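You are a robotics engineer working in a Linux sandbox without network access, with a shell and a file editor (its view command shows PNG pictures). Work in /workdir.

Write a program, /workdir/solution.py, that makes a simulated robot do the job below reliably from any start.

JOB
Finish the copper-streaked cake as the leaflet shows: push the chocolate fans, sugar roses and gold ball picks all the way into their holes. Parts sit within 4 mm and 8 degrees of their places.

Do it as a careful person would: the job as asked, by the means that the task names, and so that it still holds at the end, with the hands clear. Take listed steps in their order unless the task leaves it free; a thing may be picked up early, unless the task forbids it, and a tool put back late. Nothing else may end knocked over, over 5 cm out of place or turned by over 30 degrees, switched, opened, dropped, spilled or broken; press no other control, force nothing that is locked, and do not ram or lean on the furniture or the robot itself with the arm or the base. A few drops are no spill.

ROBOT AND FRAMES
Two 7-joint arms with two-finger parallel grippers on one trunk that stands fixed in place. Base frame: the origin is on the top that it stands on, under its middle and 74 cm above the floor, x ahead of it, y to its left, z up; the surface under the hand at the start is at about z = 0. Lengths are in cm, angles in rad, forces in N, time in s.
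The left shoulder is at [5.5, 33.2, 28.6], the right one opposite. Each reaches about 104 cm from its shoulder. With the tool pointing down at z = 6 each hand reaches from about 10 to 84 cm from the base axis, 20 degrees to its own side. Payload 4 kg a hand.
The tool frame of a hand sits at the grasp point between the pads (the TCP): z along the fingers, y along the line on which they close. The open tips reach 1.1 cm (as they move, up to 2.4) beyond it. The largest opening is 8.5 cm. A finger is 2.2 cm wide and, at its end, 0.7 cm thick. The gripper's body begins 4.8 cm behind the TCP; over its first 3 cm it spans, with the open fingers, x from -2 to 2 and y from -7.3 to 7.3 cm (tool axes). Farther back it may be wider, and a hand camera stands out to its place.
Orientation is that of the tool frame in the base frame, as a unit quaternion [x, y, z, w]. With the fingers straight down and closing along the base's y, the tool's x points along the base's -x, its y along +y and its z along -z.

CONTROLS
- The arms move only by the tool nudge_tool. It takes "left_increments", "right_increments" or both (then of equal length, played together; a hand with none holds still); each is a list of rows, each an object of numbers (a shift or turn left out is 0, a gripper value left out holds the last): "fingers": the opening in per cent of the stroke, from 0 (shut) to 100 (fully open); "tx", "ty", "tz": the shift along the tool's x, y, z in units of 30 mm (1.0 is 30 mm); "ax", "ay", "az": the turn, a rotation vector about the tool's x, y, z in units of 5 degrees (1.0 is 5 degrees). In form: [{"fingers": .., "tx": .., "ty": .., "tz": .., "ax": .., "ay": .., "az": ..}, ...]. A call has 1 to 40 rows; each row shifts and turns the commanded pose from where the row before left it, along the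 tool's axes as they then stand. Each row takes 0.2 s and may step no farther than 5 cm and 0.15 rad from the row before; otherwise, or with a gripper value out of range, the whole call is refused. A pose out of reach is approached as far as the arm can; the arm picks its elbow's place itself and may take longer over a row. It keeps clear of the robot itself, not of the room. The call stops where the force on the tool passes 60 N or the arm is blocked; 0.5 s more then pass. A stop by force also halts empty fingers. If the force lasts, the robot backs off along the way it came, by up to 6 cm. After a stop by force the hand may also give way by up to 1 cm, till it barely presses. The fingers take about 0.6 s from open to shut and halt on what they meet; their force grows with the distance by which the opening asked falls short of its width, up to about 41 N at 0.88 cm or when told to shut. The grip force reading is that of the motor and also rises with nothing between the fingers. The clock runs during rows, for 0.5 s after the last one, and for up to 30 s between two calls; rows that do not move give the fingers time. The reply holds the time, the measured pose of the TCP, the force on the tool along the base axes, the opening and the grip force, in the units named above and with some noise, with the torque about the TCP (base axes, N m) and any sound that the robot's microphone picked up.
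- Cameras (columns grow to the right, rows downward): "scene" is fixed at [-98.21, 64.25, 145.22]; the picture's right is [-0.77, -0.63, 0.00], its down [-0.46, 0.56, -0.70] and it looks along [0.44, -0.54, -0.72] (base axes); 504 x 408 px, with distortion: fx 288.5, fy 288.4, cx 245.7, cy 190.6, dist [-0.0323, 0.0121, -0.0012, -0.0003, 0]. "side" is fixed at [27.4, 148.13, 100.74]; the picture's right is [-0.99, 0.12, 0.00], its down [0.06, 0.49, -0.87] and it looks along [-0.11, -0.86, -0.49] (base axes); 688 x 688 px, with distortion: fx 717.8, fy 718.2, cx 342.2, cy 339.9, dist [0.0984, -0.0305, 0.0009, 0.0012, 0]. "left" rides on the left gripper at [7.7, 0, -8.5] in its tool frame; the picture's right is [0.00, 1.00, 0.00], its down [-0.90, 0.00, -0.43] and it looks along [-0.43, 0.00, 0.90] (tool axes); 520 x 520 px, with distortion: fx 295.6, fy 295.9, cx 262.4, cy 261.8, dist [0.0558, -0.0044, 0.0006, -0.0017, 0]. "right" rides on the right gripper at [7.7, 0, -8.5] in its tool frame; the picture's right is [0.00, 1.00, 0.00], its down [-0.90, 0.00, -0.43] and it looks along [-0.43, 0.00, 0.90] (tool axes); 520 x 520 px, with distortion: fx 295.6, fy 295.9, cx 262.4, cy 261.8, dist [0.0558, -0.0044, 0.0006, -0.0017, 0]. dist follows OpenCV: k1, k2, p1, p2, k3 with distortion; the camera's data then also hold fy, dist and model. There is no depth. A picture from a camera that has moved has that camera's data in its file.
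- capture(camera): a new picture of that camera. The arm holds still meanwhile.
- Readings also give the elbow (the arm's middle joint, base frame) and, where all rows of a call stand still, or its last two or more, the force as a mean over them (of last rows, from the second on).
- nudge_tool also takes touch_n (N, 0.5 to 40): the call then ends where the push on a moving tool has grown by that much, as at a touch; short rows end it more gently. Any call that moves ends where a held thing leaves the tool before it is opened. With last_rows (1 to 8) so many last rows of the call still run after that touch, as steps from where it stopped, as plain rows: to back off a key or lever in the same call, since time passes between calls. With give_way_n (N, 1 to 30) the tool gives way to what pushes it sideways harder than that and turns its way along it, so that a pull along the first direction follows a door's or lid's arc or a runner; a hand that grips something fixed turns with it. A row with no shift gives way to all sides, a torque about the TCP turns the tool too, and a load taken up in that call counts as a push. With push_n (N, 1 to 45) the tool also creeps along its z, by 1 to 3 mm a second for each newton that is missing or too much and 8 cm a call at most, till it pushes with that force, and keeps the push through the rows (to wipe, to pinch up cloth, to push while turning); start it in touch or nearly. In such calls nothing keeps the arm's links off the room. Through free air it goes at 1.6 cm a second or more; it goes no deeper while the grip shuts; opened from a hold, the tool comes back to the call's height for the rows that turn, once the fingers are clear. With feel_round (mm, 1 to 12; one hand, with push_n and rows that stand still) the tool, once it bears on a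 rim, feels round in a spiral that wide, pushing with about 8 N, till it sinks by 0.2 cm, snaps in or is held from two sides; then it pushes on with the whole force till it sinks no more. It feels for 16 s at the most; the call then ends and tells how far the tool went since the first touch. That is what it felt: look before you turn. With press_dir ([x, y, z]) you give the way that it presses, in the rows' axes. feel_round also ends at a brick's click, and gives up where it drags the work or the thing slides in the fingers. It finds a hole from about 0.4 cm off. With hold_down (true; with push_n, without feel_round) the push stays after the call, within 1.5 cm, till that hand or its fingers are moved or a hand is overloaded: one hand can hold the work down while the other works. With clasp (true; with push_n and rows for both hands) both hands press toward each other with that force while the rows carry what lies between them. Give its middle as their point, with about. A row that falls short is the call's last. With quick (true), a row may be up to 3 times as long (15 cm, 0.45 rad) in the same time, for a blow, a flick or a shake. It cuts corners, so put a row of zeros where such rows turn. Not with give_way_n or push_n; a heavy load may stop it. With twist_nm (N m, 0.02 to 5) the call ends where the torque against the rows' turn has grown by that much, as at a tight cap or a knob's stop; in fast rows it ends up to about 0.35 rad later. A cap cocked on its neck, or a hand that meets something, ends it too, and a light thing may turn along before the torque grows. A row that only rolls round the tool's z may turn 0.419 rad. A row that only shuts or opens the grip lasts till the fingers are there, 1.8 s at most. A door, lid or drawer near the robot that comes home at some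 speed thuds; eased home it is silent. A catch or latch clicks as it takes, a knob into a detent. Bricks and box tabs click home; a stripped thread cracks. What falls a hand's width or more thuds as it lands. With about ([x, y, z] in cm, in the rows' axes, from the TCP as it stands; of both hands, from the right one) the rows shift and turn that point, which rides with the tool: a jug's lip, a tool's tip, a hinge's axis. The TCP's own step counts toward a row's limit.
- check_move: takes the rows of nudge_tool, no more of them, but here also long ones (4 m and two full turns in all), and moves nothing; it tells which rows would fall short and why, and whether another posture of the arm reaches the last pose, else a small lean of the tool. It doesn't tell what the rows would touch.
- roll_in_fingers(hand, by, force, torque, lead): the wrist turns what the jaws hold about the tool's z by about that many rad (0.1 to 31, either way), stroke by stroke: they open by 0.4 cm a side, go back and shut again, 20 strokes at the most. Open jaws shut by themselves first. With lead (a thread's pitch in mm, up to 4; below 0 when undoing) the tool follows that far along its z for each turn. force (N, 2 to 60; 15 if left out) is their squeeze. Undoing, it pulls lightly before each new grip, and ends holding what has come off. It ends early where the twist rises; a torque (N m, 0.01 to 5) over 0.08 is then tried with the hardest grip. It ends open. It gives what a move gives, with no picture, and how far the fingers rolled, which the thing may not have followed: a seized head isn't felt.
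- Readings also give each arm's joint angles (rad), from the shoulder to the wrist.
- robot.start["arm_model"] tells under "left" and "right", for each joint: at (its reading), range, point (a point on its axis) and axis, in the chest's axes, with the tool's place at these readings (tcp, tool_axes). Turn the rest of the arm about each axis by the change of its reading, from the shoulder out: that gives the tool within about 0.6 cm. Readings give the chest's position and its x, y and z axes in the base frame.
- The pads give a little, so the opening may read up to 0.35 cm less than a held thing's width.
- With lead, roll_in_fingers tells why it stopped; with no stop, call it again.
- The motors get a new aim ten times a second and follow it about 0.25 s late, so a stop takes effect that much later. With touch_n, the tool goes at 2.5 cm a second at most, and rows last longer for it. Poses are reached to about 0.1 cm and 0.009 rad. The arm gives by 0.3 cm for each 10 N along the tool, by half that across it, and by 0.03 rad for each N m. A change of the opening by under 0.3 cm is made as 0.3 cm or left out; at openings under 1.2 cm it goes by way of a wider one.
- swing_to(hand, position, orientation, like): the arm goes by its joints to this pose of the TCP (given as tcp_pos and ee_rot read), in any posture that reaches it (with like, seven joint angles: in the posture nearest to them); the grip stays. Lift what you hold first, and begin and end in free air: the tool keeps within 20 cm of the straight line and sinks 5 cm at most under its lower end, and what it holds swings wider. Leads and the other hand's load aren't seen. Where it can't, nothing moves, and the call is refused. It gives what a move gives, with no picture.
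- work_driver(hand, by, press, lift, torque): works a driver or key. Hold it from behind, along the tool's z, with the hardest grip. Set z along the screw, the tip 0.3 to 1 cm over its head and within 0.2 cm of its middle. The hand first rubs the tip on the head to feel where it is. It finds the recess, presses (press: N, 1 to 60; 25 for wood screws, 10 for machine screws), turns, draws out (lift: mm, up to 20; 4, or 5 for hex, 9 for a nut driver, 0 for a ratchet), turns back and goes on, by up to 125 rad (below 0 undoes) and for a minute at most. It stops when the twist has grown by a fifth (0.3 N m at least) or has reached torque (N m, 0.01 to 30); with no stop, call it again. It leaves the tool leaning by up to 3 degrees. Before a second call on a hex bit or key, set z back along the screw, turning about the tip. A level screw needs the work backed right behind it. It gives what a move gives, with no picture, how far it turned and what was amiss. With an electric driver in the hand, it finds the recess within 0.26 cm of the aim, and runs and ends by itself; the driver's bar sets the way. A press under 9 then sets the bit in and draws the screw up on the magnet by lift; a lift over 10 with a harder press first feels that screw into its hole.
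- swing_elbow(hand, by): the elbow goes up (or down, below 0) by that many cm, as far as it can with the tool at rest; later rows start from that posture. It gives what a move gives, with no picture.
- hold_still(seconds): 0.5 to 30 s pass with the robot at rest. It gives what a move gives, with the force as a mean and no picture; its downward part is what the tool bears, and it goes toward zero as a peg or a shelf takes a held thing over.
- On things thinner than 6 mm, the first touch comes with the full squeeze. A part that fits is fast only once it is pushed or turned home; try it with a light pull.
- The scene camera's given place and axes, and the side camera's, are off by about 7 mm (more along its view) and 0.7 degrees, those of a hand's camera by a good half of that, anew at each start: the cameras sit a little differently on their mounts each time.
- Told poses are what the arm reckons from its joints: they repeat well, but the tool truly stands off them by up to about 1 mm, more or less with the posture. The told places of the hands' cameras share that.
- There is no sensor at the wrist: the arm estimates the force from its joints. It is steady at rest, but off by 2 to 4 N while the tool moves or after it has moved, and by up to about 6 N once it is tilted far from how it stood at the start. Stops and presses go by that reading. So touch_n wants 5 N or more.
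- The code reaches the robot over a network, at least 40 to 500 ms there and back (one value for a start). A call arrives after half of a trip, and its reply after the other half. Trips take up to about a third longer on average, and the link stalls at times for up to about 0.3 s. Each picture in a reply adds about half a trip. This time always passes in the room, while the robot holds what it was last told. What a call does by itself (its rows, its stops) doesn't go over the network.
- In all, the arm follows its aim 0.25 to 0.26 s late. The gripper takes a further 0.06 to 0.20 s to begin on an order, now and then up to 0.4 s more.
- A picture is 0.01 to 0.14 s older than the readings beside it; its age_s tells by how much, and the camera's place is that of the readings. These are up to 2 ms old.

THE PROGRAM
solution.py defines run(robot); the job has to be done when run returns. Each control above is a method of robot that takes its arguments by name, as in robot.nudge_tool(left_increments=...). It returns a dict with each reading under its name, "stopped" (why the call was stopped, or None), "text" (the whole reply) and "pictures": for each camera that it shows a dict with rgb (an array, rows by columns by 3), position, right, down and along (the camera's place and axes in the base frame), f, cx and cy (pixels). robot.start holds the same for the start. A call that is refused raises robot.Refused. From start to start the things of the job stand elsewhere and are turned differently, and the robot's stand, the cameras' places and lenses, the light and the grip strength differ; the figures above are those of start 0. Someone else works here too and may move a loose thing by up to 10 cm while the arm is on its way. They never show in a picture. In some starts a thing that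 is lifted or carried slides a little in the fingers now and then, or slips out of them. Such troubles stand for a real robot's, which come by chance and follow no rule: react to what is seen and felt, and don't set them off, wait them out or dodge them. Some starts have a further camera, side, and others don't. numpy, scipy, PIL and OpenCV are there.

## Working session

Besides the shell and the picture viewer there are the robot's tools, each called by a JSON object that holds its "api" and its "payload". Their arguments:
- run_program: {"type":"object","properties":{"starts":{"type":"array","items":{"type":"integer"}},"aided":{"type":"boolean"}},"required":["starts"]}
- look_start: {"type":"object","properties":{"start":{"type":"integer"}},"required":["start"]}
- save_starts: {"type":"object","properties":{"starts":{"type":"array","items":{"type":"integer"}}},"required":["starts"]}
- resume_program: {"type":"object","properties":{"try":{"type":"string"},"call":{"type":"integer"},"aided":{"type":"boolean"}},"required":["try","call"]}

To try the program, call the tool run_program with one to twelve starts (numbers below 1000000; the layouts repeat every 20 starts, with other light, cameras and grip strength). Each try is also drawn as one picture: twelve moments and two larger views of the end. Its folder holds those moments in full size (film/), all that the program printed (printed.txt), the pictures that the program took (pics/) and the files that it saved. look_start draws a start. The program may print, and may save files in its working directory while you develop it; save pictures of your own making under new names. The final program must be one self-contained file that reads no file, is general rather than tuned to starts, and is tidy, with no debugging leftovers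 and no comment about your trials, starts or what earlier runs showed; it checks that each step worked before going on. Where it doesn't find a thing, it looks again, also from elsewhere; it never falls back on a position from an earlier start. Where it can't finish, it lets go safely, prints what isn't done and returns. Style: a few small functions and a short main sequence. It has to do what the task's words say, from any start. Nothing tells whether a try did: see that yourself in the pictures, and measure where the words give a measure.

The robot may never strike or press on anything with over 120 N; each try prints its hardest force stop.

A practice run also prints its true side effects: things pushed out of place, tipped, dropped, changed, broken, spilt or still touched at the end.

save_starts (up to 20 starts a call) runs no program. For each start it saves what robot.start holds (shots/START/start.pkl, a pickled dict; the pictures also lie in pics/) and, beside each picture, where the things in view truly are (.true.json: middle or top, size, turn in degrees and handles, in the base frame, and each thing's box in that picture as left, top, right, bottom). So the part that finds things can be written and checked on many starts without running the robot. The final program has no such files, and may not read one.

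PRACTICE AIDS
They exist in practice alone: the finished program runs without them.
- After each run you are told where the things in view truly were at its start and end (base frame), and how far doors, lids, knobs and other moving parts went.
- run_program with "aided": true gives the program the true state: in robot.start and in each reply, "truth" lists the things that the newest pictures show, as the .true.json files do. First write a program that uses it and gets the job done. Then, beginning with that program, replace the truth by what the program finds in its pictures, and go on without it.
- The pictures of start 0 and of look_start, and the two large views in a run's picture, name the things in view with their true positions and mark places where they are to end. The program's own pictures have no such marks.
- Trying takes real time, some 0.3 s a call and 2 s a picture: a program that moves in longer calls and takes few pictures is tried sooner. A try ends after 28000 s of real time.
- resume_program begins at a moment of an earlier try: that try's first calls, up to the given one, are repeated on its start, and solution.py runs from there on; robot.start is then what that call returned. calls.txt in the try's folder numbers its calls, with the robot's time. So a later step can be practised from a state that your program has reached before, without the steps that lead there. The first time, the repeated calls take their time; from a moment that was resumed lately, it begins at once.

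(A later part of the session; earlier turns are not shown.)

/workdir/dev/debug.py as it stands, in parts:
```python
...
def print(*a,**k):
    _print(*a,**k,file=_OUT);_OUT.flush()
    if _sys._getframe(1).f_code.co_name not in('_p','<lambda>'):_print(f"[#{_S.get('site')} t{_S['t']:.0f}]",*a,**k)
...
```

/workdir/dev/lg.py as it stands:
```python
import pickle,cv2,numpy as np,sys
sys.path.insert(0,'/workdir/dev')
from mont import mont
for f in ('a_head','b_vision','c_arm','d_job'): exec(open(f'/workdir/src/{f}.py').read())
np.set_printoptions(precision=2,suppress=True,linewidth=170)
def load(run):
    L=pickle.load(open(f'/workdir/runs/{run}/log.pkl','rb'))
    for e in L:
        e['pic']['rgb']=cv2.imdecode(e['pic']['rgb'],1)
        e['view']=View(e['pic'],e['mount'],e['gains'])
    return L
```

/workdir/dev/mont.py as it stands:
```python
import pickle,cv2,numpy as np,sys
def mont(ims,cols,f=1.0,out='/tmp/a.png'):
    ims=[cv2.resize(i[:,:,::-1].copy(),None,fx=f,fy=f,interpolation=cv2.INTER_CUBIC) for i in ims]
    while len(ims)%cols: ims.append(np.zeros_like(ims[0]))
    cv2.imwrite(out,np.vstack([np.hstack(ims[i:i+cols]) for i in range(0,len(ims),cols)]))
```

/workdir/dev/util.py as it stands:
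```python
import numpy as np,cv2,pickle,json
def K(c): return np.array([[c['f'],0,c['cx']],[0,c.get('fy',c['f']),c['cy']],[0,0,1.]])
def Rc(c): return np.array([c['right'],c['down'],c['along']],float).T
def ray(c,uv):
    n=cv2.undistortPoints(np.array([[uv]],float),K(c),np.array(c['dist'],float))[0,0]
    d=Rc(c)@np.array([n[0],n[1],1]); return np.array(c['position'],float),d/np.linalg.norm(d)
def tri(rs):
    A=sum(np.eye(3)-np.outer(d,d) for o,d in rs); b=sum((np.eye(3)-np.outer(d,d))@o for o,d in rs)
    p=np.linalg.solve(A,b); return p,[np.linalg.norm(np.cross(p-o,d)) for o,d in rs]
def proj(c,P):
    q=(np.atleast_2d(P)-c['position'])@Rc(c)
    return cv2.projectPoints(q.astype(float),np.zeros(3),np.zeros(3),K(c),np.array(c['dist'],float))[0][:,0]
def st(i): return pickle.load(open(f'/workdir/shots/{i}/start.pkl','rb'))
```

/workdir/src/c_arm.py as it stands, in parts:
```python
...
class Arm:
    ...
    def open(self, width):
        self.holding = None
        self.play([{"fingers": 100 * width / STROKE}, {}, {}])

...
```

{"api": "run_program", "payload": {"starts": [7,9,10,11], "aided": true}}

```text
start 7: the program ran to its end; ended at 689 s after 476 calls; force stops 0; side effects: none; picture: runs/012_start7/film.png
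truly, at the start (base frame, cm): copper-streaked cake middle [29.2, 30.0, 10.4], turned -90.0 degrees; copper chocolate fan middle [24.1, 7.0, 5.3], turned -90.0 degrees; copper chocolate fan middle [24.1, -2.0, 5.3], turned -90.0 degrees; large gold ball pick middle [23.9, 65.1, 4.3], turned -90.0 degrees; large gold ball pick middle [24.0, 58.1, 4.3], turned -90.0 degrees; white sugar rose middle [18.4, 9.5, 3.9], turned -90.0 degrees; pink sugar rose middle [18.6, 2.6, 3.9], turned -90.0 degrees; pink sugar rose middle [18.6, -4.4, 3.9], turned -90.0 degrees; small gold ball pick middle [23.9, 51.0, 3.7], turned -90.0 degrees; small gold ball pick middle [18.5, 49.1, 3.7], turned -90.0 degrees; small gold ball pick middle [18.5, 54.9, 3.7], turned -90.0 degrees; small gold ball pick middle [18.5, 60.7, 3.7], turned -90.0 degrees; small gold ball pick middle [18.5, 66.5, 3.7], turned -90.0 degrees; cake topper leaflet middle [60.0, -5.0, 13.3], turned -90.0 degrees; low turntable platter middle [29.2, 30.0, 3.7], turned to -0.0 degrees (shut 0.0, open 360.0); cake topper board middle [31.7, 30.0, 1.7], turned -90.0 degrees
truly, at the end (base frame, cm): copper-streaked cake middle [29.2, 29.9, 10.4], turned -89.0 degrees; copper chocolate fan middle [35.0, 26.7, 17.8], turned -116.0 degrees; copper chocolate fan middle [34.9, 33.4, 17.8], turned -60.0 degrees; large gold ball pick middle [30.2, 36.7, 16.8], turned -85.0 degrees; large gold ball pick middle [30.5, 27.6, 16.8], turned -82.0 degrees; white sugar rose middle [30.2, 32.2, 16.4], turned -80.0 degrees; pink sugar rose middle [30.0, 23.0, 16.4], turned -79.0 degrees; pink sugar rose middle [25.3, 35.6, 16.4], turned -79.0 degrees; small gold ball pick middle [21.8, 32.3, 16.2], turned -85.0 degrees;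 small gold ball pick middle [20.2, 25.7, 12.2], turned -65.0 degrees; small gold ball pick middle [19.9, 33.4, 9.8], turned -109.0 degrees; small gold ball pick middle [25.3, 24.4, 16.2], turned -83.0 degrees; small gold ball pick middle [25.3, 30.6, 16.2], turned -82.0 degrees; low turntable platter middle [29.2, 29.9, 3.7], turned to 1.3 degrees (shut 0.0, open 360.0); cake topper board middle [31.7, 30.0, 1.7], turned -90.0 degrees; cake topper leaflet middle [60.0, -5.0, 13.3], turned -90.0 degrees
truly, parts that move: low turntable platter turns from 0 (shut) to 360 (open) degrees: -0 at the start, -77.3 to 1.3 on the way, 1.3 at the end
[#5 t303] pink rose: the stem meets resistance; trying again
[#5 t327] pink rose: the stem meets resistance; trying again
[#5 t342] pink rose: the part has slid in the fingers; trying again

start 9: the program ran to its end; ended at 967 s after 651 calls; force stops 0; side effects: none; picture: runs/012_start9/film.png
truly, at the start (base frame, cm): copper-streaked cake middle [29.2, 30.0, 10.4], turned -90.0 degrees; copper chocolate fan middle [24.1, 7.0, 5.3], turned -90.0 degrees; copper chocolate fan middle [24.1, -2.0, 5.3], turned -90.0 degrees; large gold ball pick middle [23.9, 65.1, 4.3], turned -90.0 degrees; large gold ball pick middle [24.0, 58.1, 4.3], turned -90.0 degrees; white sugar rose middle [18.4, 9.5, 3.9], turned -90.0 degrees; pink sugar rose middle [18.6, 2.6, 3.9], turned -90.0 degrees; pink sugar rose middle [18.6, -4.4, 3.9], turned -90.0 degrees; small gold ball pick middle [23.9, 51.0, 3.7], turned -90.0 degrees; small gold ball pick middle [18.5, 49.1, 3.7], turned -90.0 degrees; small gold ball pick middle [18.5, 54.9, 3.7], turned -90.0 degrees; small gold ball pick middle [18.5, 60.7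, 3.7], turned -90.0 degrees; small gold ball pick middle [18.5, 66.5, 3.7], turned -90.0 degrees; cake topper leaflet middle [60.0, -5.5, 13.3], turned -89.0 degrees; low turntable platter middle [29.2, 30.0, 3.7], turned to -0.0 degrees (shut 0.0, open 360.0); cake topper board middle [31.7, 30.0, 1.7], turned -90.0 degrees
truly, at the end (base frame, cm): copper-streaked cake middle [29.2, 30.0, 10.4], turned -89.0 degrees; copper chocolate fan middle [35.1, 26.7, 17.8], turned -117.0 degrees; copper chocolate fan middle [35.0, 33.4, 17.8], turned -61.0 degrees; large gold ball pick middle [30.4, 36.8, 16.8], turned -90.0 degrees; large gold ball pick middle [30.5, 27.7, 16.8], turned -90.0 degrees; white sugar rose middle [30.2, 32.3, 16.4], turned -86.0 degrees; pink sugar rose middle [29.9, 23.1, 16.4], turned -84.0 degrees; pink sugar rose middle [25.4, 35.7, 16.4], turned -82.0 degrees; small gold ball pick middle [21.8, 32.5, 16.2], turned -87.0 degrees; small gold ball pick middle [29.4, -6.9, 1.7], turned -71.0 degrees; small gold ball pick middle [29.4, -3.2, 1.7], turned -119.0 degrees; small gold ball pick middle [25.3, 24.5, 16.2], turned -86.0 degrees; small gold ball pick middle [25.5, 30.7, 16.2], turned -86.0 degrees; low turntable platter middle [29.2, 30.0, 3.7], turned to 0.7 degrees (shut 0.0, open 360.0); cake topper board middle [31.7, 30.0, 1.7], turned -90.0 degrees; cake topper leaflet middle [60.0, -5.5, 13.3], turned -89.0 degrees
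truly, parts that move: low turntable platter turns from 0 (shut) to 360 (open) degrees: -0 at the start, -77.2 to 0.7 on the way, 0.7 at the end
[#1 t134] chocolate fan: the stem meets resistance; trying again
[#2 t193] large ball pick: the part has slid in the fingers; trying again
[#3 t246] large ball pick: the part has slid in the fingers; trying again
[#3 t259] large ball pick: the part has slid in the fingers; trying again
[#5 t362] pink rose: the part has slid in the fingers; trying again
[#10 t599] small ball pick: a pose is out of reach; trying again
[#10 t617] small ball pick: a pose is out of reach; trying again
[#10 t636] small ball pick: a pose is out of reach; trying again
[#10 t654] small ball pick: a pose is out of reach; trying again
[#10 t673] small ball pick: a pose is out of reach; trying again
[#10 t682] small ball pick: the right camera does not make out the stem; trying again
[#10 t691] small ball pick: the right camera does not make out the stem; trying again
[#10 t701] small ball pick: the right camera does not make out the stem; trying again
[#10 t706] small ball pick: the stem does not go in
[#10 t738] small ball pick: a pose is out of reach; trying again
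[#10 t756] small ball pick: a pose is out of reach; trying again
[#10 t775] small ball pick: a pose is out of reach; trying again
[#10 t784] small ball pick: the right camera does not make out the stem; trying again
[#10 t794] small ball pick: the right camera does not make out the stem; trying again
[#10 t803] small ball pick: the right camera does not make out the stem; trying again
[#10 t813] small ball pick: the right camera does not make out the stem; trying again
[#10 t822] small ball pick: the right camera does not make out the stem; trying again
[#10 t827] small ball pick: the stem does not go in
[#10 t852] small ball pick: the part is not in the fingers
[#10 t863] small ball pick: the part is not in the fingers
[#10 t873] small ball pick: the part is not in the fingers
[#10 t883] small ball pick: the part is not in the fingers
[#11 t893] small ball pick: the part is not in the fingers
[#11 t903] small ball pick: the part is not in the fingers
[#11 t913] small ball pick: the part is not in the fingers
[#11 t923] small ball pick: the part is not in the fingers
[#11 t933] small ball pick: the part is not in the fingers
[#11 t943] small ball pick: the part is not in the fingers
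[#11 t967] Not done: part 11 of the leaflet, a small ball pick
[#11 t967] Not done: part 12 of the leaflet, a small ball pick

start 10: the program ran to its end; ended at 934 s after 606 calls; force stops 0; side effects: none; picture: runs/012_start10/film.png
truly, at the start (base frame, cm): copper-streaked cake middle [29.2, 30.0, 10.4], turned -90.0 degrees; copper chocolate fan middle [24.1, 7.0, 5.3], turned -90.0 degrees; copper chocolate fan middle [24.1, -2.0, 5.3], turned -90.0 degrees; large gold ball pick middle [23.9, 65.1, 4.3], turned -90.0 degrees; large gold ball pick middle [24.0, 58.1, 4.3], turned -90.0 degrees; white sugar rose middle [18.4, 9.5, 3.9], turned -90.0 degrees; pink sugar rose middle [18.6, 2.6, 3.9], turned -90.0 degrees; pink sugar rose middle [18.6, -4.4, 3.9], turned -90.0 degrees; small gold ball pick middle [23.8, 51.0, 3.7], turned -90.0 degrees; small gold ball pick middle [18.5, 49.1, 3.7], turned -90.0 degrees; small gold ball pick middle [18.4, 54.9, 3.7], turned -90.0 degrees; small gold ball pick middle [18.5, 60.7, 3.7], turned -90.0 degrees; small gold ball pick middle [18.5, 66.5, 3.7], turned -90.0 degrees; cake topper leaflet middle [60.6, -1.4, 13.3], turned -88.0 degrees; low turntable platter middle [29.2, 30.0, 3.7], turned to -0.0 degrees (shut 0.0, open 360.0); cake topper board middle [31.7, 30.0, 1.7], turned -90.0 degrees
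truly, at the end (base frame, cm): copper-streaked cake middle [29.2, 30.0, 10.4], turned -168.0 degrees; copper chocolate fan middle [27.2, 23.6, 17.8], turned 164.0 degrees; copper chocolate fan middle [33.7, 25.0, 17.8], turned -140.0 degrees; large gold ball pick middle [36.1, 30.2, 16.8], turned -167.0 degrees; large gold ball pick middle [27.2, 28.3, 16.8], turned -169.0 degrees; white sugar rose middle [31.7, 29.5, 16.4], turned -165.0 degrees; pink sugar rose middle [22.5, 28.0, 16.4], turned -166.0 degrees; pink sugar rose middle [34.1, 34.9, 16.4], turned -167.0 degrees; small gold ball pick middle [30.2, 37.7, 16.2], turned -169.0 degrees; small gold ball pick middle [30.5, -7.2, 1.7], turned -47.0 degrees; small gold ball pick middle [29.7, -3.5, 1.7], turned -115.0 degrees; small gold ball pick middle [23.1, 32.7, 16.2], turned -169.0 degrees; small gold ball pick middle [29.2, 33.8, 16.2], turned -168.0 degrees; low turntable platter middle [29.2, 30.0, 3.7], turned to -77.9 degrees (shut 0.0, open 360.0); low turntable middle [29.2, 30.0, 2.1], turned -90.0 degrees; cake topper board middle [31.7, 30.0, 1.7], turned -90.0 degrees
truly, parts that move: low turntable platter turns from 0 (shut) to 360 (open) degrees: -0 at the start, -77.9 to 2.6 on the way, -77.9 at the end
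[#10 t523] small ball pick: a pose is out of reach; trying again
[#10 t542] small ball pick: a pose is out of reach; trying again
[#10 t561] small ball pick: a pose is out of reach; trying again
[#10 t580] small ball pick: a pose is out of reach; trying again
[#10 t599] small ball pick: a pose is out of reach; trying again
[#10 t618] small ball pick: a pose is out of reach; trying again
[#10 t636] small ball pick: a pose is out of reach; trying again
[#10 t656] small ball pick: a pose is out of reach; trying again
[#10 t662] small ball pick: the stem does not go in
[#10 t695] small ball pick: a pose is out of reach; trying again
[#10 t714] small ball pick: a pose is out of reach; trying again
[#10 t733] small ball pick: a pose is out of reach; trying again
[#10 t751] small ball pick: a pose is out of reach; trying again
[#10 t770] small ball pick: a pose is out of reach; trying again
[#10 t789] small ball pick: a pose is out of reach; trying again
[#10 t808] small ball pick: a pose is out of reach; trying again
[#10 t827] small ball pick: a pose is out of reach; trying again
[#10 t834] small ball pick: the stem does not go in
[#10 t858] small ball pick: a pose is out of reach
[#10 t865] small ball pick: a pose is out of reach
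[#10 t873] small ball pick: a pose is out of reach
[#10 t880] small ball pick: a pose is out of reach
[#11 t888] small ball pick: a pose is out of reach
[#11 t896] small ball pick: a pose is out of reach
[#11 t903] small ball pick: a pose is out of reach
[#11 t911] small ball pick: a pose is out of reach
[#11 t918] small ball pick: a pose is out of reach
[#11 t926] small ball pick: a pose is out of reach
[#11 t931] Stopped early: a pose is out of reach
[#11 t934] Not done: part 11 of the leaflet, a small ball pick
[#11 t934] Not done: part 12 of the leaflet, a small ball pick

start 11: the program ran to its end; ended at 849 s after 562 calls; force stops 0; side effects: none; picture: runs/012_start11/film.png
truly, at the start (base frame, cm): copper-streaked cake middle [29.2, 30.0, 10.4], turned -90.0 degrees; copper chocolate fan middle [24.1, 7.0, 5.3], turned -90.0 degrees; copper chocolate fan middle [24.1, -2.0, 5.3], turned -90.0 degrees; large gold ball pick middle [23.9, 65.1, 4.3], turned -90.0 degrees; large gold ball pick middle [24.0, 58.1, 4.3], turned -90.0 degrees; white sugar rose middle [18.4, 9.5, 3.9], turned -90.0 degrees; pink sugar rose middle [18.6, 2.6, 3.9], turned -90.0 degrees; pink sugar rose middle [18.6, -4.4, 3.9], turned -90.0 degrees; small gold ball pick middle [23.9, 51.0, 3.7], turned -90.0 degrees; small gold ball pick middle [18.5, 49.1, 3.7], turned -90.0 degrees; small gold ball pick middle [18.5, 54.9, 3.7], turned -90.0 degrees; small gold ball pick middle [18.5, 60.7, 3.7], turned -90.0 degrees; small gold ball pick middle [18.5, 66.5, 3.7], turned -90.0 degrees; cake topper leaflet middle [59.8, -3.8, 13.3], turned -90.0 degrees; low turntable platter middle [29.2, 30.0, 3.7], turned to -0.0 degrees (shut 0.0, open 360.0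); cake topper board middle [31.7, 30.0, 1.7], turned -90.0 degrees
truly, at the end (base frame, cm): copper-streaked cake middle [29.2, 30.0, 10.4], turned -168.0 degrees; copper chocolate fan middle [27.2, 23.6, 17.8], turned 165.0 degrees; copper chocolate fan middle [33.7, 25.0, 17.8], turned -140.0 degrees; large gold ball pick middle [36.1, 30.3, 16.8], turned -169.0 degrees; large gold ball pick middle [27.2, 28.4, 16.8], turned -165.0 degrees; white sugar rose middle [31.7, 29.5, 16.4], turned -170.0 degrees; pink sugar rose middle [22.5, 28.0, 16.4], turned -159.0 degrees; pink sugar rose middle [34.1, 35.0, 16.4], turned -160.0 degrees; small gold ball pick middle [30.1, 37.8, 16.2], turned -172.0 degrees; small gold ball pick middle [29.5, -6.4, 1.7], turned -103.0 degrees; small gold ball pick middle [29.3, -3.7, 1.7], turned -114.0 degrees; small gold ball pick middle [23.1, 32.8, 16.2], turned -167.0 degrees; small gold ball pick middle [29.2, 33.9, 16.2], turned -170.0 degrees; low turntable platter middle [29.2, 30.0, 3.7], turned to -77.6 degrees (shut 0.0, open 360.0); cake topper leaflet middle [59.8, -3.8, 13.3], turned -90.0 degrees; cake topper board middle [31.7, 30.0, 1.7], turned -90.0 degrees
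truly, parts that move: low turntable platter turns from 0 (shut) to 360 (open) degrees: -0 at the start, -77.6 to 1.3 on the way, -77.6 at the end
[#4 t237] white rose: the stem meets resistance; trying again
[#7 t361] small ball pick: the part has slid in the fingers; trying again
[#10 t510] small ball pick: a pose is out of reach; trying again
[#10 t528] small ball pick: a pose is out of reach; trying again
[#10 t546] small ball pick: a pose is out of reach; trying again
[#10 t563] small ball pick: a pose is out of reach; trying again
[#10 t581] small ball pick: a pose is out of reach; trying again
[#10 t598] small ball pick: a pose is out of reach; trying again
[#10 t616] small ball pick: a pose is out of reach; trying again
[#10 t634] small ball pick: a pose is out of reach; trying again
[#10 t640] small ball pick: the stem does not go in
[#10 t672] small ball pick: a pose is out of reach; trying again
[#10 t690] small ball pick: a pose is out of reach; trying again
[#10 t708] small ball pick: a pose is out of reach; trying again
[#10 t726] small ball pick: a pose is out of reach; trying again
[#10 t744] small ball pick: a pose is out of reach; trying again
[#10 t763] small ball pick: a pose is out of reach; trying again
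[#10 t772] small ball pick: the right camera does not make out the stem; trying again
[#10 t781] small ball pick: the right camera does not make out the stem; trying again
[#10 t786] small ball pick: the stem does not go in
[#10 t816] small ball pick: a pose is out of reach
[#10 t818] small ball pick: a pose is out of reach
[#10 t823] small ball pick: a pose is out of reach
[#10 t825] small ball pick: a pose is out of reach
[#11 t827] small ball pick: a pose is out of reach
[#11 t832] small ball pick: a pose is out of reach
[#11 t834] small ball pick: a pose is out of reach
[#11 t838] small ball pick: a pose is out of reach
[#11 t840] small ball pick: a pose is out of reach
[#11 t844] small ball pick: a pose is out of reach
[#11 t845] Stopped early: a pose is out of reach
[#11 t849] Not done: part 11 of the leaflet, a small ball pick
[#11 t849] Not done: part 12 of the leaflet, a small ball pick
```

```bash
cd /workdir; python - <<'E'
exec(open('/workdir/dev/lg.py').read())
for s in (7,9,10,11):
    M=pickle.load(open(f'runs/012_start{s}/mov.pkl','rb'))
    print('start',s)
    k=[m for m in M if m['site']==10]
    for m in k[5:17]: print(m['t'],m['fn'],m['p'],m['R'][:,2],m['R'][:,0],m['stopped'])
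E
for s in 7 9 10 11; do grep -E '^#10' runs/012_start$s/trace.txt | cut -c1-250; done
```

```text
start 7
570.9 pick [18.63 55.2   6.7 ] [-0.13 -0.22 -0.97] [ 0.5   0.83 -0.26] None
572.8 pick [18.59 55.25  9.6 ] [-0.14 -0.23 -0.96] [ 0.49  0.83 -0.26] None
579.0 travel [37.87 -4.69 13.32] [ 0.   -0.26 -0.97] [ 0.01  0.97 -0.26] None
582.9 measure [38.43 -4.9  13.31] [-0.26 -0.   -0.97] [ 0.97  0.01 -0.26] None
588.4 travel [32.89 50.94 29.43] [ 0. -0. -1.] [ 1. -0.  0.] None
593.1 approach [27.56 51.67 11.65] [-0.28 -0.93 -0.24] [ 0.51 -0.36  0.78] None
594.4 approach [32.   47.89  9.63] [-0.27 -0.93 -0.24] [ 0.51 -0.35  0.78] None
596.4 advance [31.97 46.32 10.17] [-0.26 -0.93 -0.25] [ 0.51 -0.35  0.78] None
597.6 advance [31.86 45.61 10.18] [-0.27 -0.93 -0.24] [ 0.52 -0.35  0.78] None
598.9 advance [31.7  45.02 10.16] [-0.27 -0.93 -0.24] [ 0.51 -0.35  0.78] None
599.8 advance [31.78 44.79 10.12] [-0.26 -0.93 -0.24] [ 0.52 -0.35  0.78] None
600.6 advance [31.64 44.5  10.13] [-0.27 -0.93 -0.24] [ 0.51 -0.35  0.78] None
start 9
578.1 pick [18.66 55.27  6.68] [-0.13 -0.22 -0.97] [ 0.49  0.83 -0.26] None
579.9 pick [18.69 55.21  9.65] [-0.13 -0.22 -0.97] [ 0.49  0.83 -0.26] None
585.8 travel [37.86 -4.59 13.63] [-0.   -0.26 -0.97] [ 0.    0.97 -0.26] None
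589.6 measure [38.41 -4.93 13.4 ] [-0.26  0.   -0.97] [ 0.97 -0.   -0.26] None
595.0 travel [32.48 50.91 29.27] [ 0.   -0.01 -1.  ] [1. 0. 0.] None
597.1 approach [31.48 51.06 25.04] [-0.08 -0.31 -0.95] [ 0.96 -0.3   0.02] None
597.9 withdraw [31.49 51.07 25.05] [-0.08 -0.31 -0.95] [ 0.96 -0.29  0.02] None
598.7 withdraw [31.42 51.16 25.15] [-0.08 -0.31 -0.95] [ 0.96 -0.29  0.02] None
604.4 travel [37.92 -4.57 13.07] [-0.04 -0.24 -0.97] [-0.    0.97 -0.24] None
608.2 measure [38.4  -5.03 13.33] [-0.23  0.04 -0.97] [ 0.97  0.01 -0.23] None
613.4 travel [32.57 50.96 29.43] [-0. -0. -1.] [ 1. -0. -0.] None
615.3 approach [31.37 51.01 25.35] [-0.08 -0.31 -0.95] [ 0.96 -0.28  0.01] None
start 10
501.8 pick [18.58 55.19  6.75] [-0.13 -0.22 -0.97] [ 0.49  0.83 -0.25] None
503.7 pick [18.61 55.24  9.75] [-0.13 -0.22 -0.97] [ 0.49  0.83 -0.26] None
509.5 travel [37.74 -4.65 13.37] [-0.   -0.25 -0.97] [ 0.    0.97 -0.25] None
513.4 measure [38.4  -5.01 13.4 ] [-0.25  0.01 -0.97] [ 0.97 -0.   -0.25] None
518.8 travel [33.2  50.83 29.44] [-0.  0. -1.] [ 1. -0. -0.] None
521.0 approach [32.15 51.04 24.99] [-0.1  -0.31 -0.95] [ 0.95 -0.32  0.  ] None
521.8 withdraw [32.15 51.03 25.02] [-0.1  -0.31 -0.95] [ 0.95 -0.32  0.  ] None
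522.7 withdraw [32.07 51.08 25.13] [-0.09 -0.3  -0.95] [ 0.95 -0.31  0.01] None
528.4 travel [37.84 -4.75 13.34] [-0.03 -0.25 -0.97] [ 0.    0.97 -0.25] None
532.3 measure [38.28 -4.98 13.36] [-0.24  0.03 -0.97] [ 0.97  0.01 -0.24] None
537.8 travel [33.23 50.88 29.3 ] [-0. -0. -1.] [ 1. -0. -0.] None
540.1 approach [32.09 50.96 24.96] [-0.1  -0.3  -0.95] [ 0.95 -0.31  0.  ] None
start 11
489.9 pick [18.56 55.32  6.83] [-0.13 -0.22 -0.97] [ 0.5   0.83 -0.25] None
491.7 pick [18.51 55.23  9.75] [-0.13 -0.22 -0.97] [ 0.49  0.83 -0.26] None
497.6 travel [38.21 -4.46 13.16] [ 0.   -0.25 -0.97] [-0.    0.97 -0.25] None
501.3 measure [38.44 -5.13 13.42] [-0.26  0.01 -0.97] [ 0.97  0.   -0.26] None
506.2 travel [32.5  51.07 29.4 ] [ 0. -0. -1.] [1. 0. 0.] None
508.2 approach [31.4  51.27 25.19] [-0.07 -0.3  -0.95] [ 0.96 -0.28  0.02] None
509.0 withdraw [31.4  51.25 25.21] [-0.07 -0.3  -0.95] [ 0.96 -0.28  0.02] None
509.7 withdraw [31.4  51.37 25.29] [-0.07 -0.3  -0.95] [ 0.96 -0.28  0.02] None
515.4 travel [37.93 -4.63 13.41] [-0.08 -0.23 -0.97] [-0.    0.97 -0.23] None
519.1 measure [38.31 -5.07 13.44] [-0.23  0.08 -0.97] [ 0.97  0.01 -0.23] None
524.0 travel [32.82 50.87 29.75] [-0.01  0.01 -1.  ] [ 1.   -0.   -0.01] None
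526.2 approach [31.59 50.97 25.27] [-0.08 -0.31 -0.95] [ 0.96 -0.29  0.01] None
#10 t559 | tip [ 0.18  0.15 -0.12] tilt [-2.7  0.5] N 8.1 hole [-0.01 -0.05  0.18] yaw -77.1 <0.3> 2.1 1.8 <0.3> 2.4 2.5 2.6 <0.0> 1.4 1.8 1.9 3.7 <0.1> off 0.14 [30.7, 39.8, 9.8] 92 
#10 t568 | tip [-0.05  0.15 -0.09] tilt [-2.  -1.2] N 8.1 small ball pick: a pose is out of reach; trying again
#10 t491 | tip [ 0.1   0.13 -0.17] tilt [-1.1 -0.6] N 9.8 small ball pick: a pose is out of reach; trying again
#10 t480 | tip [-0.02  0.3   0.05] tilt [-4.1 -1.2] N 8.1 small ball pick: a pose is out of reach; trying again
```

```bash
cd /workdir && for s in 7 9 10 11; do echo == $s; sed '/^#10/,$d' runs/012_start$s/trace.txt | cut -c1-260; done; cat dev/kin.py | head -60
```

```text
== 7
cake [29.34 30.04 16.5 ] -0.0
cal [ 0.03 -0.3   0.49 -0.37  0.25 -0.25] [29.24 29.88 16.38] 0.25 [0.93 1.   1.12]
station [-0.82  0.06  0.05]
stock [('la', 24.0, 65.2), ('la', 24.2, 58.1), ('sm', 23.9, 50.9), ('sm', 18.6, 49.0), ('sm', 18.5, 66.5), ('sm', 18.4, 54.8), ('sm', 18.5, 60.7), ('pi', 18.7, 2.4), ('pi', 18.7, -4.7), ('ch', 24.0, -2.2), ('ch', 23.9, 6.8), ('wh', 18.9, 8.9)]
#0 t53 | tip [0.02 0.03 0.41] tilt [-0.4 -0.1] N 19.1 hole [ 0.05 -0.05 -0.  ] yaw 0.2 <0.2> -0.5 -1.0 <0.0> -1.0 -1.0 -1.0 <0.0> -1.5 -0.1 -0.1 -1.0 <0.1> off 0.09 [35.1, 33.2, 17.8] 0 
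#1 t98 | tip [ 0.03 -0.    0.47] tilt [0.2 0.8] N 19.1 hole [-0.04 -0.11 -0.  ] yaw -0.2 <0.1> 0.1 0.7 <0.2> 0.7 1.7 1.2 <0.3> 1.9 0.9 0.2 1.3 <0.1> off 0.19 [34.9, 26.5, 17.8] 1 
#2 t142 | tip [-0.02  0.11 -0.33] tilt [-2.2  0.4] N 6.3 hole [ 0.15 -0.07 -0.  ] yaw -1.5 <0.0> 0.5 -0.2 <0.2> 0.0 -0.4 1.2 <0.1> 0.5 0.5 0.0 2.3 <0.7> off 0.27 [30.8, 36.6, 16.8] 2 
#3 t187 | tip [-0.08 -0.08 -0.47] tilt [ 0.5 -1.3] N 7.3 hole [ 0.02 -0.05 -0.  ] yaw -3.2 <0.0> 1.2 -0.5 <0.1> -2.1 -0.5 -1.0 <0.1> -0.2 -1.5 -1.1 1.3 <0.5> off 0.20 [30.2, 27.5, 16.8] 2 
#4 t229 | tip [-0.01 -0.04 -0.16] tilt [-0.2  2. ] N 10.8 hole [ 0.07 -0.06 -0.  ] yaw -6.2 <0.2> -0.4 -0.4 <0.1> -1.2 -0.2 -0.8 <0.2> -0.4 0.4 0.1 4.4 <0.1> off 0.39 [30.6, 32.0, 16.4] 2 
#5 t269 | tip [-0.17  0.02  0.04] tilt [-0.8 -0.5] N 10.1 hole [ 0.11 -0.03 -0.  ] yaw -8.3 <0.0> 0.4 -0.2 <0.0> -0.2 1.3 1.6 <0.1> 3.8 pink rose: the stem meets resistance; trying again
| tip [-0.29  0.53 -0.34] tilt [-8.3 -2.4] N 10.3 hole [ 0.12 -0.02  0.  ] yaw -8.2 <0.0> 0.0 -1.0 <0.1> -0.6 -0.2 2.1 <0.0> 1.0 0.2 3.7 pink rose: the stem meets resistance; trying again
| tip [-0.43  0.52 -0.31] tilt [-8.2 -4.6] N 9.4 hole [ 0.08  0.   -0.  ] yaw -7.3 <1.1> pink rose: the part has slid in the fingers; trying again
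| tip [-0.22  0.58 -0.69] tilt [-8.9 -3.8] N 9.5 hole [ 0.08 -0.   -0.  ] yaw -7.4 <0.0> -0.6 -0.3 <0.0> -0.1 -0.3 -1.5 <0.0> -0.4 -1.2 -0.7 1.4 <0.0> off 0.09 [26.1, 36.2, 16.4] 2 
#6 t371 | tip [-0.29 -0.34 -0.14] tilt [ 3.5 -2.9] N 11.3 hole [-0.04 -0.06  0.  ] yaw -6.2 <0.0> 0.6 0.3 <0.1> 0.7 1.1 0.4 <0.2> 0.3 0.9 -0.1 1.8 <0.3> off 0.20 [29.1, 23.0, 16.4] 2 
#7 t410 | tip [ 0.02  0.04 -0.44] tilt [-1.5 -0.8] N 6.8 hole [ 0.02 -0.03  0.  ] yaw -5.5 <0.4> -0.6 0.2 <0.1> -0.3 0.5 0.5 <0.5> 0.2 0.6 0.0 0.1 <0.2> off 0.15 [25.5, 31.0, 16.2] 2 
#8 t454 | tip [ 0.03  0.01 -0.47] tilt [-1.   0.7] N 8.0 hole [-0.08 -0.04 -0.  ] yaw -4.4 <0.2> -0.2 -0.4 <0.1> -0.7 0.0 1.0 <0.3> -0.2 -0.1 2.2 3.9 <1.1> off 0.22 [24.8, 24.8, 16.2] 2 
#9 t497 | tip [ 0.18 -0.11 -0.26] tilt [0.8 2.2] N 7.9 hole [ 0.01 -0.   -0.  ] yaw -3.3 <0.1> 0.9 2.3 <0.4> 1.0 0.3 0.3 <0.1> 0.5 0.5 0.9 3.6 <0.9> off 0.16 [21.9, 32.9, 16.2] 2 
cake [29.24 29.88 16.38] -2.3
cake [29.24 29.88 16.38] -77.3
== 9
cake [29.17 29.97 16.5 ] -0.3
cal [-0.02 -0.23  0.62  0.01  0.04 -0.07] [29.29 29.96 16.42] -0.15 [1.03 1.   0.98]
station [-0.14 -0.02 -0.  ]
stock [('la', 24.1, 58.1), ('la', 24.0, 65.2), ('sm', 23.8, 50.9), ('pi', 18.9, 2.5), ('sm', 18.5, 49.1), ('sm', 18.4, 54.9), ('sm', 18.5, 66.6), ('sm', 18.5, 60.7), ('pi', 18.9, -4.5), ('ch', 24.2, -2.1), ('ch', 24.2, 6.9), ('wh', 19.1, 8.9)]
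#0 t52 | tip [ 0.07 -0.02  0.25] tilt [ 1.1 -0.6] N 38.2 hole [0.01 0.03 0.  ] yaw -0.1 <0.0> -0.6 -0.6 <0.1> -1.6 -2.6 -1.9 <0.1> -1.7 -2.6 -1.3 1.5 <0.1> off 0.15 [35.1, 33.3, 17.8] 1 
#1 t96 | tip [-0.09 -0.01 -0.01] tilt [ 0.8 -0.4] N 38.9 hole [ 0.   -0.05 -0.  ] yaw 0.1 <0.1> 0.1 -1.4 <0.1> -0.2 -0.5 0.3 <0.0> 1.0 0.9 2.2 chocolate fan: the stem meets resistance; trying again
| tip [-0.07  0.   -0.04] tilt [ 0.5 -0.4] N 38.2 hole [-0.01 -0.07  0.  ] yaw 0.1 <0.0> 0.1 0.6 <0.1> -0.9 0.6 1.0 <0.0> 1.2 2.4 3.1 2.6 <0.0> off 0.15 [35.1, 26.7, 17.8] 1 
#2 t165 | tip [-0.01  0.13 -0.2 ] tilt [-1.1  0. ] N 6.5 hole [0.04 0.   0.  ] yaw 0.1 <9.3> large ball pick: the part has slid in the fingers; trying again
| tip [-0.07  0.09 -0.64] tilt [-1.  -0.8] N 5.9 hole [ 0.04 -0.01  0.  ] yaw 0.1 <0.0> -2.3 -1.5 <0.1> -1.1 -1.2 -0.8 <0.1> -1.8 -0.9 -0.8 1.1 <1.0> off 0.02 [30.4, 36.8, 16.8] 0 
#3 t220 | tip [-0.14  0.1  -0.2 ] tilt [-1.2 -1.6] N 8.0 hole [ 0.05 -0.01 -0.  ] yaw 0.1 <3.3> large ball pick: the part has slid in the fingers; trying again
| tip [-0.13  0.07 -0.31] tilt [-0.6 -1.2] N 7.7 hole [ 0.09 -0.01 -0.  ] yaw 0.1 <7.9> large ball pick: the part has slid in the fingers; trying again
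| tip [-0.2   0.07 -0.7 ] tilt [-0.2 -1.7] N 7.4 hole [ 0.06 -0.03 -0.  ] yaw 0.2 <0.1> -1.0 -0.4 <0.2> 0.3 0.5 0.6 <0.2> -0.1 -1.5 -2.7 2.5 <0.1> off 0.14 [30.5, 27.6, 16.8] 2 
#4 t286 | tip [-0.14 -0.16 -0.16] tilt [ 2.3 -0.3] N 13.3 hole [ 0.03  0.   -0.  ] yaw -0.4 <0.1> -0.2 -0.7 <0.1> -1.4 -0.6 -0.5 <0.2> 0.1 -0.3 -0.2 1.7 <0.4> off 0.45 [30.4, 32.2, 16.4] 2 PUSH off 0.38 [30.4, 32.2, 16.4] 2 
#5 t333 | tip [-0.3  -0.04 -0.15] tilt [ 0.9 -0.8] N 14.3 hole [ 0.04 -0.03  0.  ] yaw -3.1 <0.4> -1.9 -1.5 <1.2> pink rose: the part has slid in the fingers; trying again
| tip [-0.33 -0.28 -0.24] tilt [ 4.7 -0.9] N 10.9 hole [ 0.07 -0.02  0.  ] yaw -3.1 <0.0> -0.4 -1.2 <0.0> -0.7 -0.5 0.7 <0.2> 0.2 0.7 -0.6 0.2 <1.0> off 0.24 [25.8, 36.0, 16.4] 2 
#6 t391 | tip [-0.3  -0.12 -0.15] tilt [ 2.5 -3.9] N 14.3 hole [ 0.04 -0.02 -0.  ] yaw -3.0 <0.0> -2.0 0.3 <0.0> -2.1 -1.9 -0.1 <0.1> -0.6 -0.5 -0.9 2.6 <0.4> off 0.18 [29.5, 23.0, 16.4] 2 
#7 t428 | tip [-0.1   0.05 -0.08] tilt [-0.5 -1.2] N 8.5 hole [ 0.02 -0.01 -0.  ] yaw -3.1 <0.2> -0.7 -0.2 <0.1> -1.0 -1.2 -1.6 <0.3> -1.2 -0.1 -0.8 -0.7 <0.2> off 0.10 [25.5, 31.0, 16.2] 2 
#8 t469 | tip [ 0.08  0.06 -0.28] tilt [-0.6 -0.4] N 8.4 hole [ 0.02 -0.03 -0.  ] yaw -2.7 <0.6> -1.0 -0.8 <0.6> 0.4 1.4 1.3 <0.1> -0.5 -1.1 -1.2 0.7 <1.3> off 0.03 [25.0, 24.8, 16.2] 2 
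#9 t509 | tip [ 0.1  -0.03 -0.09] tilt [1.6 2. ] N 7.9 hole [ 0.06 -0.02 -0.  ] yaw -2.7 <0.2> -1.6 -1.3 <0.3> -1.4 0.4 -0.5 <0.1> -0.9 -0.2 -0.7 2.0 <1.3> off 0.03 [22.0, 32.9, 16.2] 0 
cake [29.29 29.96 16.42] -2.7
cake [29.29 29.96 16.42] -76.7
== 10
cake [29.06 30.2  16.5 ] 0.3
cal [ 0.11 -0.23 -0.24 -0.13  0.11  0.19] [29.27 29.98 16.51] 0.09 [0.99 1.   1.04]
station [-0.36  0.05  0.01]
stock [('la', 24.0, 65.2), ('la', 24.1, 58.1), ('sm', 23.9, 50.9), ('sm', 18.5, 66.5), ('sm', 18.5, 49.0), ('pi', 18.8, 2.5), ('sm', 18.4, 54.8), ('sm', 18.5, 60.7), ('pi', 18.8, -4.4), ('ch', 24.1, -2.1), ('ch', 24.1, 6.9), ('wh', 19.2, 9.1)]
#0 t55 | tip [-0.02 -0.02  0.1 ] tilt [ 0.6 -0.5] N 32.6 hole [-0.01 -0.02  0.  ] yaw 0.1 <0.2> 1.0 1.7 <0.1> 1.1 0.7 0.5 <0.1> -0.3 -0.1 0.9 1.4 <0.1> off 0.13 [35.1, 33.3, 17.8] 1 
#1 t99 | tip [ 0.05 -0.06  0.04] tilt [ 1.5 -0.4] N 33.1 hole [-0.02 -0.02 -0.  ] yaw -0.4 <0.1> 0.4 -1.8 <0.1> -1.1 -0.7 -0.5 <0.6> -0.9 -0.7 1.3 1.6 <0.3> off 0.18 [35.1, 26.7, 17.8] 2 
#2 t142 | tip [-0.1   0.08 -0.03] tilt [-0.7 -0.2] N 8.5 hole [ 0.05 -0.02  0.  ] yaw 0.5 <0.0> -0.5 -0.5 <0.1> -1.6 -1.5 -2.0 <0.1> -1.9 -1.5 -1.0 6.5 <0.6> off 0.09 [30.4, 36.8, 16.8] 0 
#3 t185 | tip [-0.22  0.09 -0.1 ] tilt [-0.8 -2.9] N 8.7 hole [ 0.01  0.01 -0.  ] yaw -0.1 <0.0> -0.6 0.5 <0.2> -0.6 -0.6 -1.3 <0.3> -0.9 -0.6 0.0 2.9 <0.2> off 0.09 [30.4, 27.8, 16.8] 2 
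#4 t225 | tip [-0.22 -0.04 -0.02] tilt [0.6 0.4] N 17.8 hole [0.01 0.03 0.  ] yaw 0.3 <0.1> -1.3 -1.3 <0.0> -0.9 -0.9 -1.3 <0.0> -0.4 0.5 0.9 1.7 <0.0> off 0.14 [30.3, 32.3, 16.4] 0 
#5 t268 | tip [-0.25 -0.08  0.02] tilt [ 1.6 -0.7] N 17.4 hole [0.01 0.   0.  ] yaw -1.4 <0.0> 1.2 1.0 <0.1> 0.3 0.2 -0.8 <0.0> 0.3 -0.1 0.3 1.9 <0.0> off 0.13 [25.5, 35.9, 16.4] 1 
#6 t310 | tip [-0.24 -0.25  0.  ] tilt [ 3.6 -1.3] N 14.3 hole [-0.01  0.01  0.  ] yaw -0.9 <0.0> -1.2 -0.8 <0.1> -0.9 -0.6 -0.5 <0.1> -1.3 0.2 0.1 4.1 <0.0> off 0.22 [29.8, 23.1, 16.4] 2 
#7 t348 | tip [-0.07  0.    0.  ] tilt [ 0.  -2.1] N 10.2 hole [ 0.   -0.01 -0.  ] yaw 0.2 <0.1> 0.3 -0.5 <0.1> -0.6 -0.7 0.8 <0.1> 1.8 0.6 0.6 1.1 <0.7> off 0.08 [25.4, 30.8, 16.2] 2 
#8 t389 | tip [-0.06  0.08 -0.02] tilt [-0.6  0.3] N 8.6 hole [ 0.01 -0.01 -0.  ] yaw 0.9 <0.0> -0.6 -1.4 <0.2> -1.3 -0.5 0.8 <0.4> 0.9 -0.7 -0.6 0.3 <0.3> off 0.07 [25.3, 24.5, 16.2] 2 
#9 t430 | tip [ 0.19  0.   -0.01] tilt [0.  1.3] N 9.4 hole [ 0.03 -0.01  0.  ] yaw 1.5 <0.1> -0.4 -0.6 <0.2> 0.2 0.4 1.3 <0.2> 0.8 0.1 0.5 0.2 <0.5> off 0.09 [21.8, 32.4, 16.2] 2 
cake [29.27 29.98 16.51] 1.5
cake [29.27 29.98 16.51] -78.5
== 11
cake [29.06 29.82 16.5 ] -0.0
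cal [-0.06  0.03  0.56  0.42 -0.24 -0.35] [29.13 30.   16.49] 0.29 [0.99 1.   1.  ]
station [ 0.27 -0.1  -0.01]
stock [('la', 23.9, 65.2), ('la', 24.0, 58.1), ('sm', 23.8, 50.9), ('sm', 18.4, 49.0), ('sm', 18.4, 66.5), ('sm', 18.4, 60.7), ('sm', 18.3, 54.8), ('pi', 18.7, 2.5), ('pi', 18.7, -4.5), ('ch', 24.0, -2.1), ('ch', 23.9, 6.9), ('wh', 18.7, 9.5)]
#0 t51 | tip [ 0.11 -0.06  0.06] tilt [ 1.3 -0.6] N 17.4 hole [ 0.02 -0.05 -0.  ] yaw 0.3 <0.0> 3.3 2.4 <0.1> 0.5 0.8 2.0 <0.1> 2.2 1.8 0.4 1.9 <0.2> off 0.03 [35.0, 33.3, 17.8] 0 
#1 t92 | tip [ 0.09 -0.05 -0.06] tilt [ 1.4 -0.2] N 16.8 hole [-0.06 -0.07  0.  ] yaw 0.7 <0.2> 2.1 2.9 <0.3> 2.8 2.4 3.3 <0.4> 2.6 1.8 2.5 1.7 <0.4> off 0.11 [35.0, 26.7, 17.8] 1 
#2 t131 | tip [ 0.1   0.19 -0.23] tilt [-1.9 -0.7] N 6.1 hole [ 0.05 -0.04 -0.  ] yaw 0.6 <0.2> 1.2 0.8 <0.1> 0.5 2.2 0.6 <0.2> 0.6 2.6 0.5 1.6 <0.2> off 0.09 [30.2, 36.8, 16.8] 1 
#3 t171 | tip [ 0.02  0.09 -0.59] tilt [-0.8 -2.8] N 6.9 hole [-0.03 -0.02 -0.  ] yaw 1.6 <0.3> 3.1 2.5 <0.1> 3.0 1.6 1.1 <0.4> 1.8 0.4 1.5 5.5 <0.2> off 0.20 [30.3, 27.7, 16.8] 2 
#4 t209 | tip [ 0.05  0.05 -0.16] tilt [ 0.2 -0.4] N 12.1 hole [ 0.03  0.   -0.  ] yaw -1.1 <0.0> 2.8 2.4 <0.1> 6.0 white rose: the stem meets resistance; trying again
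| tip [ 0.04  0.05 -0.14] tilt [ 0.1 -0.2] N 11.5 hole [ 0.04 -0.01 -0.  ] yaw -1.1 <0.1> 1.4 1.6 <0.2> 1.9 2.2 2.7 <0.2> 2.9 1.2 1.7 4.6 <0.4> off 0.11 [30.2, 32.3, 16.4] 0 
#5 t262 | tip [-0.15  0.16  0.  ] tilt [-1.7 -1.7] N 10.7 hole [0.01 0.   0.  ] yaw 0.6 <0.0> 3.2 1.1 <0.0> 2.2 3.1 1.9 <0.1> 2.8 2.0 1.8 2.1 <0.0> off 0.11 [25.3, 35.8, 16.4] 2 
#6 t299 | tip [-0.16 -0.03 -0.06] tilt [ 1.1 -3.5] N 9.8 hole [-0.05 -0.02  0.  ] yaw 0.7 <0.2> 0.7 0.6 <0.2> -0.6 1.3 0.3 <0.3> 1.4 1.5 0.7 3.8 <0.9> off 0.03 [29.7, 23.0, 16.4] 2 
#7 t334 | tip [ 0.07  0.27 -0.26] tilt [-2.9 -0.8] N 6.5 hole [-0.03  0.01 -0.  ] yaw -0.4 <2.6> small ball pick: the part has slid in the fingers; trying again
| tip [ 0.01  0.2  -0.45] tilt [-2.3 -0.3] N 6.3 hole [-0.01  0.01  0.  ] yaw -0.6 <0.4> 0.5 1.0 <0.3> 2.5 2.4 1.5 <0.7> 2.0 0.4 0.6 0.7 <0.4> off 0.08 [25.4, 30.8, 16.2] 2 
#8 t386 | tip [ 0.11  0.15 -0.1 ] tilt [-1.5  0.1] N 7.4 hole [-0.03 -0.    0.  ] yaw -0.3 <0.7> 3.4 3.6 <0.1> 1.2 0.6 1.7 <0.1> 1.7 2.2 1.5 3.5 <1.1> off 0.12 [25.1, 24.7, 16.2] 2 
#9 t424 | tip [ 0.28  0.   -0.49] tilt [0.8 0.9] N 7.1 hole [-0.03  0.01 -0.  ] yaw -0.6 <0.1> 2.5 3.1 <0.1> 3.5 4.5 4.0 <0.0> 3.4 2.5 4.0 5.6 <0.2> off 0.01 [21.8, 32.7, 16.2] 2 
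cake [29.13 30.   16.49] -0.6
cake [29.13 30.   16.49] -77.6
import sys; sys.path.insert(0,'/workdir/dev')
from util import *
from lib0 import ori,Rot
from scipy.optimize import least_squares
S=st(0)
def fk(h,q,pts=False):
    m=S['arm_model'][h];R=np.eye(3);t=np.array([0,0,28.58]);P=[]
    for a,p,q0,qq in zip(m['axis'],m['point'],m['at'],q):
        a=np.array(a)/np.linalg.norm(a);p=np.array(p);P.append(R@p+t)
        r=Rot.from_rotvec(a*(qq-q0)).as_matrix();t=t+R@(p-r@p);R=R@r
    T=np.array(m['tool_axes']).T
    if pts: return np.array(P)
    return R@np.array(m['tcp'])+t,R@T
def ik(h,p,R,q0,w=0.003):
    def f(q):
        a,b=fk(h,q);return np.r_[(a-p)/30,Rot.from_matrix(b@R.T).as_rotvec(),w*(q-q0),w*3*q[2]]
    r=least_squares(f,q0);return r.x
if __name__=='__main__':
    np.set_printoptions(precision=2,suppress=True,linewidth=150)
    print(fk('left',[0.784,1.183,2.592,2.142,-0.578,2.047,-3.065]))
    def t(n,p,R,q7=0):
        p=np.array(p,float);w=p-31*R[:,2];ph=np.arctan2(w[1]-33,w[0]-6)
        q=ik('left',p,R,np.array([-ph,0.1,0,2,0,1,q7]));print(n,q,'wrist',w,'elbow',fk('left',q,1)[3])
    for n,p in dict(fan=[24,-2,10],rose=[18.5,-4.4,7],rose2=[18.5,9.5,7],b=[23.9,51,7],b2=[18.5,54.9,7],b3=[18.5,49.1,7],h=[21.5,32.6,19],f=[36,33,26]).items(): t(n,p,ori(-180))
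    t('b3',[18.5,49.1,6.5],ori(-180,20));t('b3',[18.5,49.1,6.5],ori(-135,20))
    for be in (15,25,35):
      for th in (40,63,90,117,130):
        a=np.radians(th);t(f'side {be} {th}',[29.2+13*np.cos(a),30+13*np.sin(a),11],ori(th,-(90-be)),-2)
    for th in (-45,0,45,90):
        a=np.radians(th);t(f'rim {th}',[29.2+13.5*np.cos(a),30+13.5*np.sin(a),6.3],ori(th-180,20),0)
```

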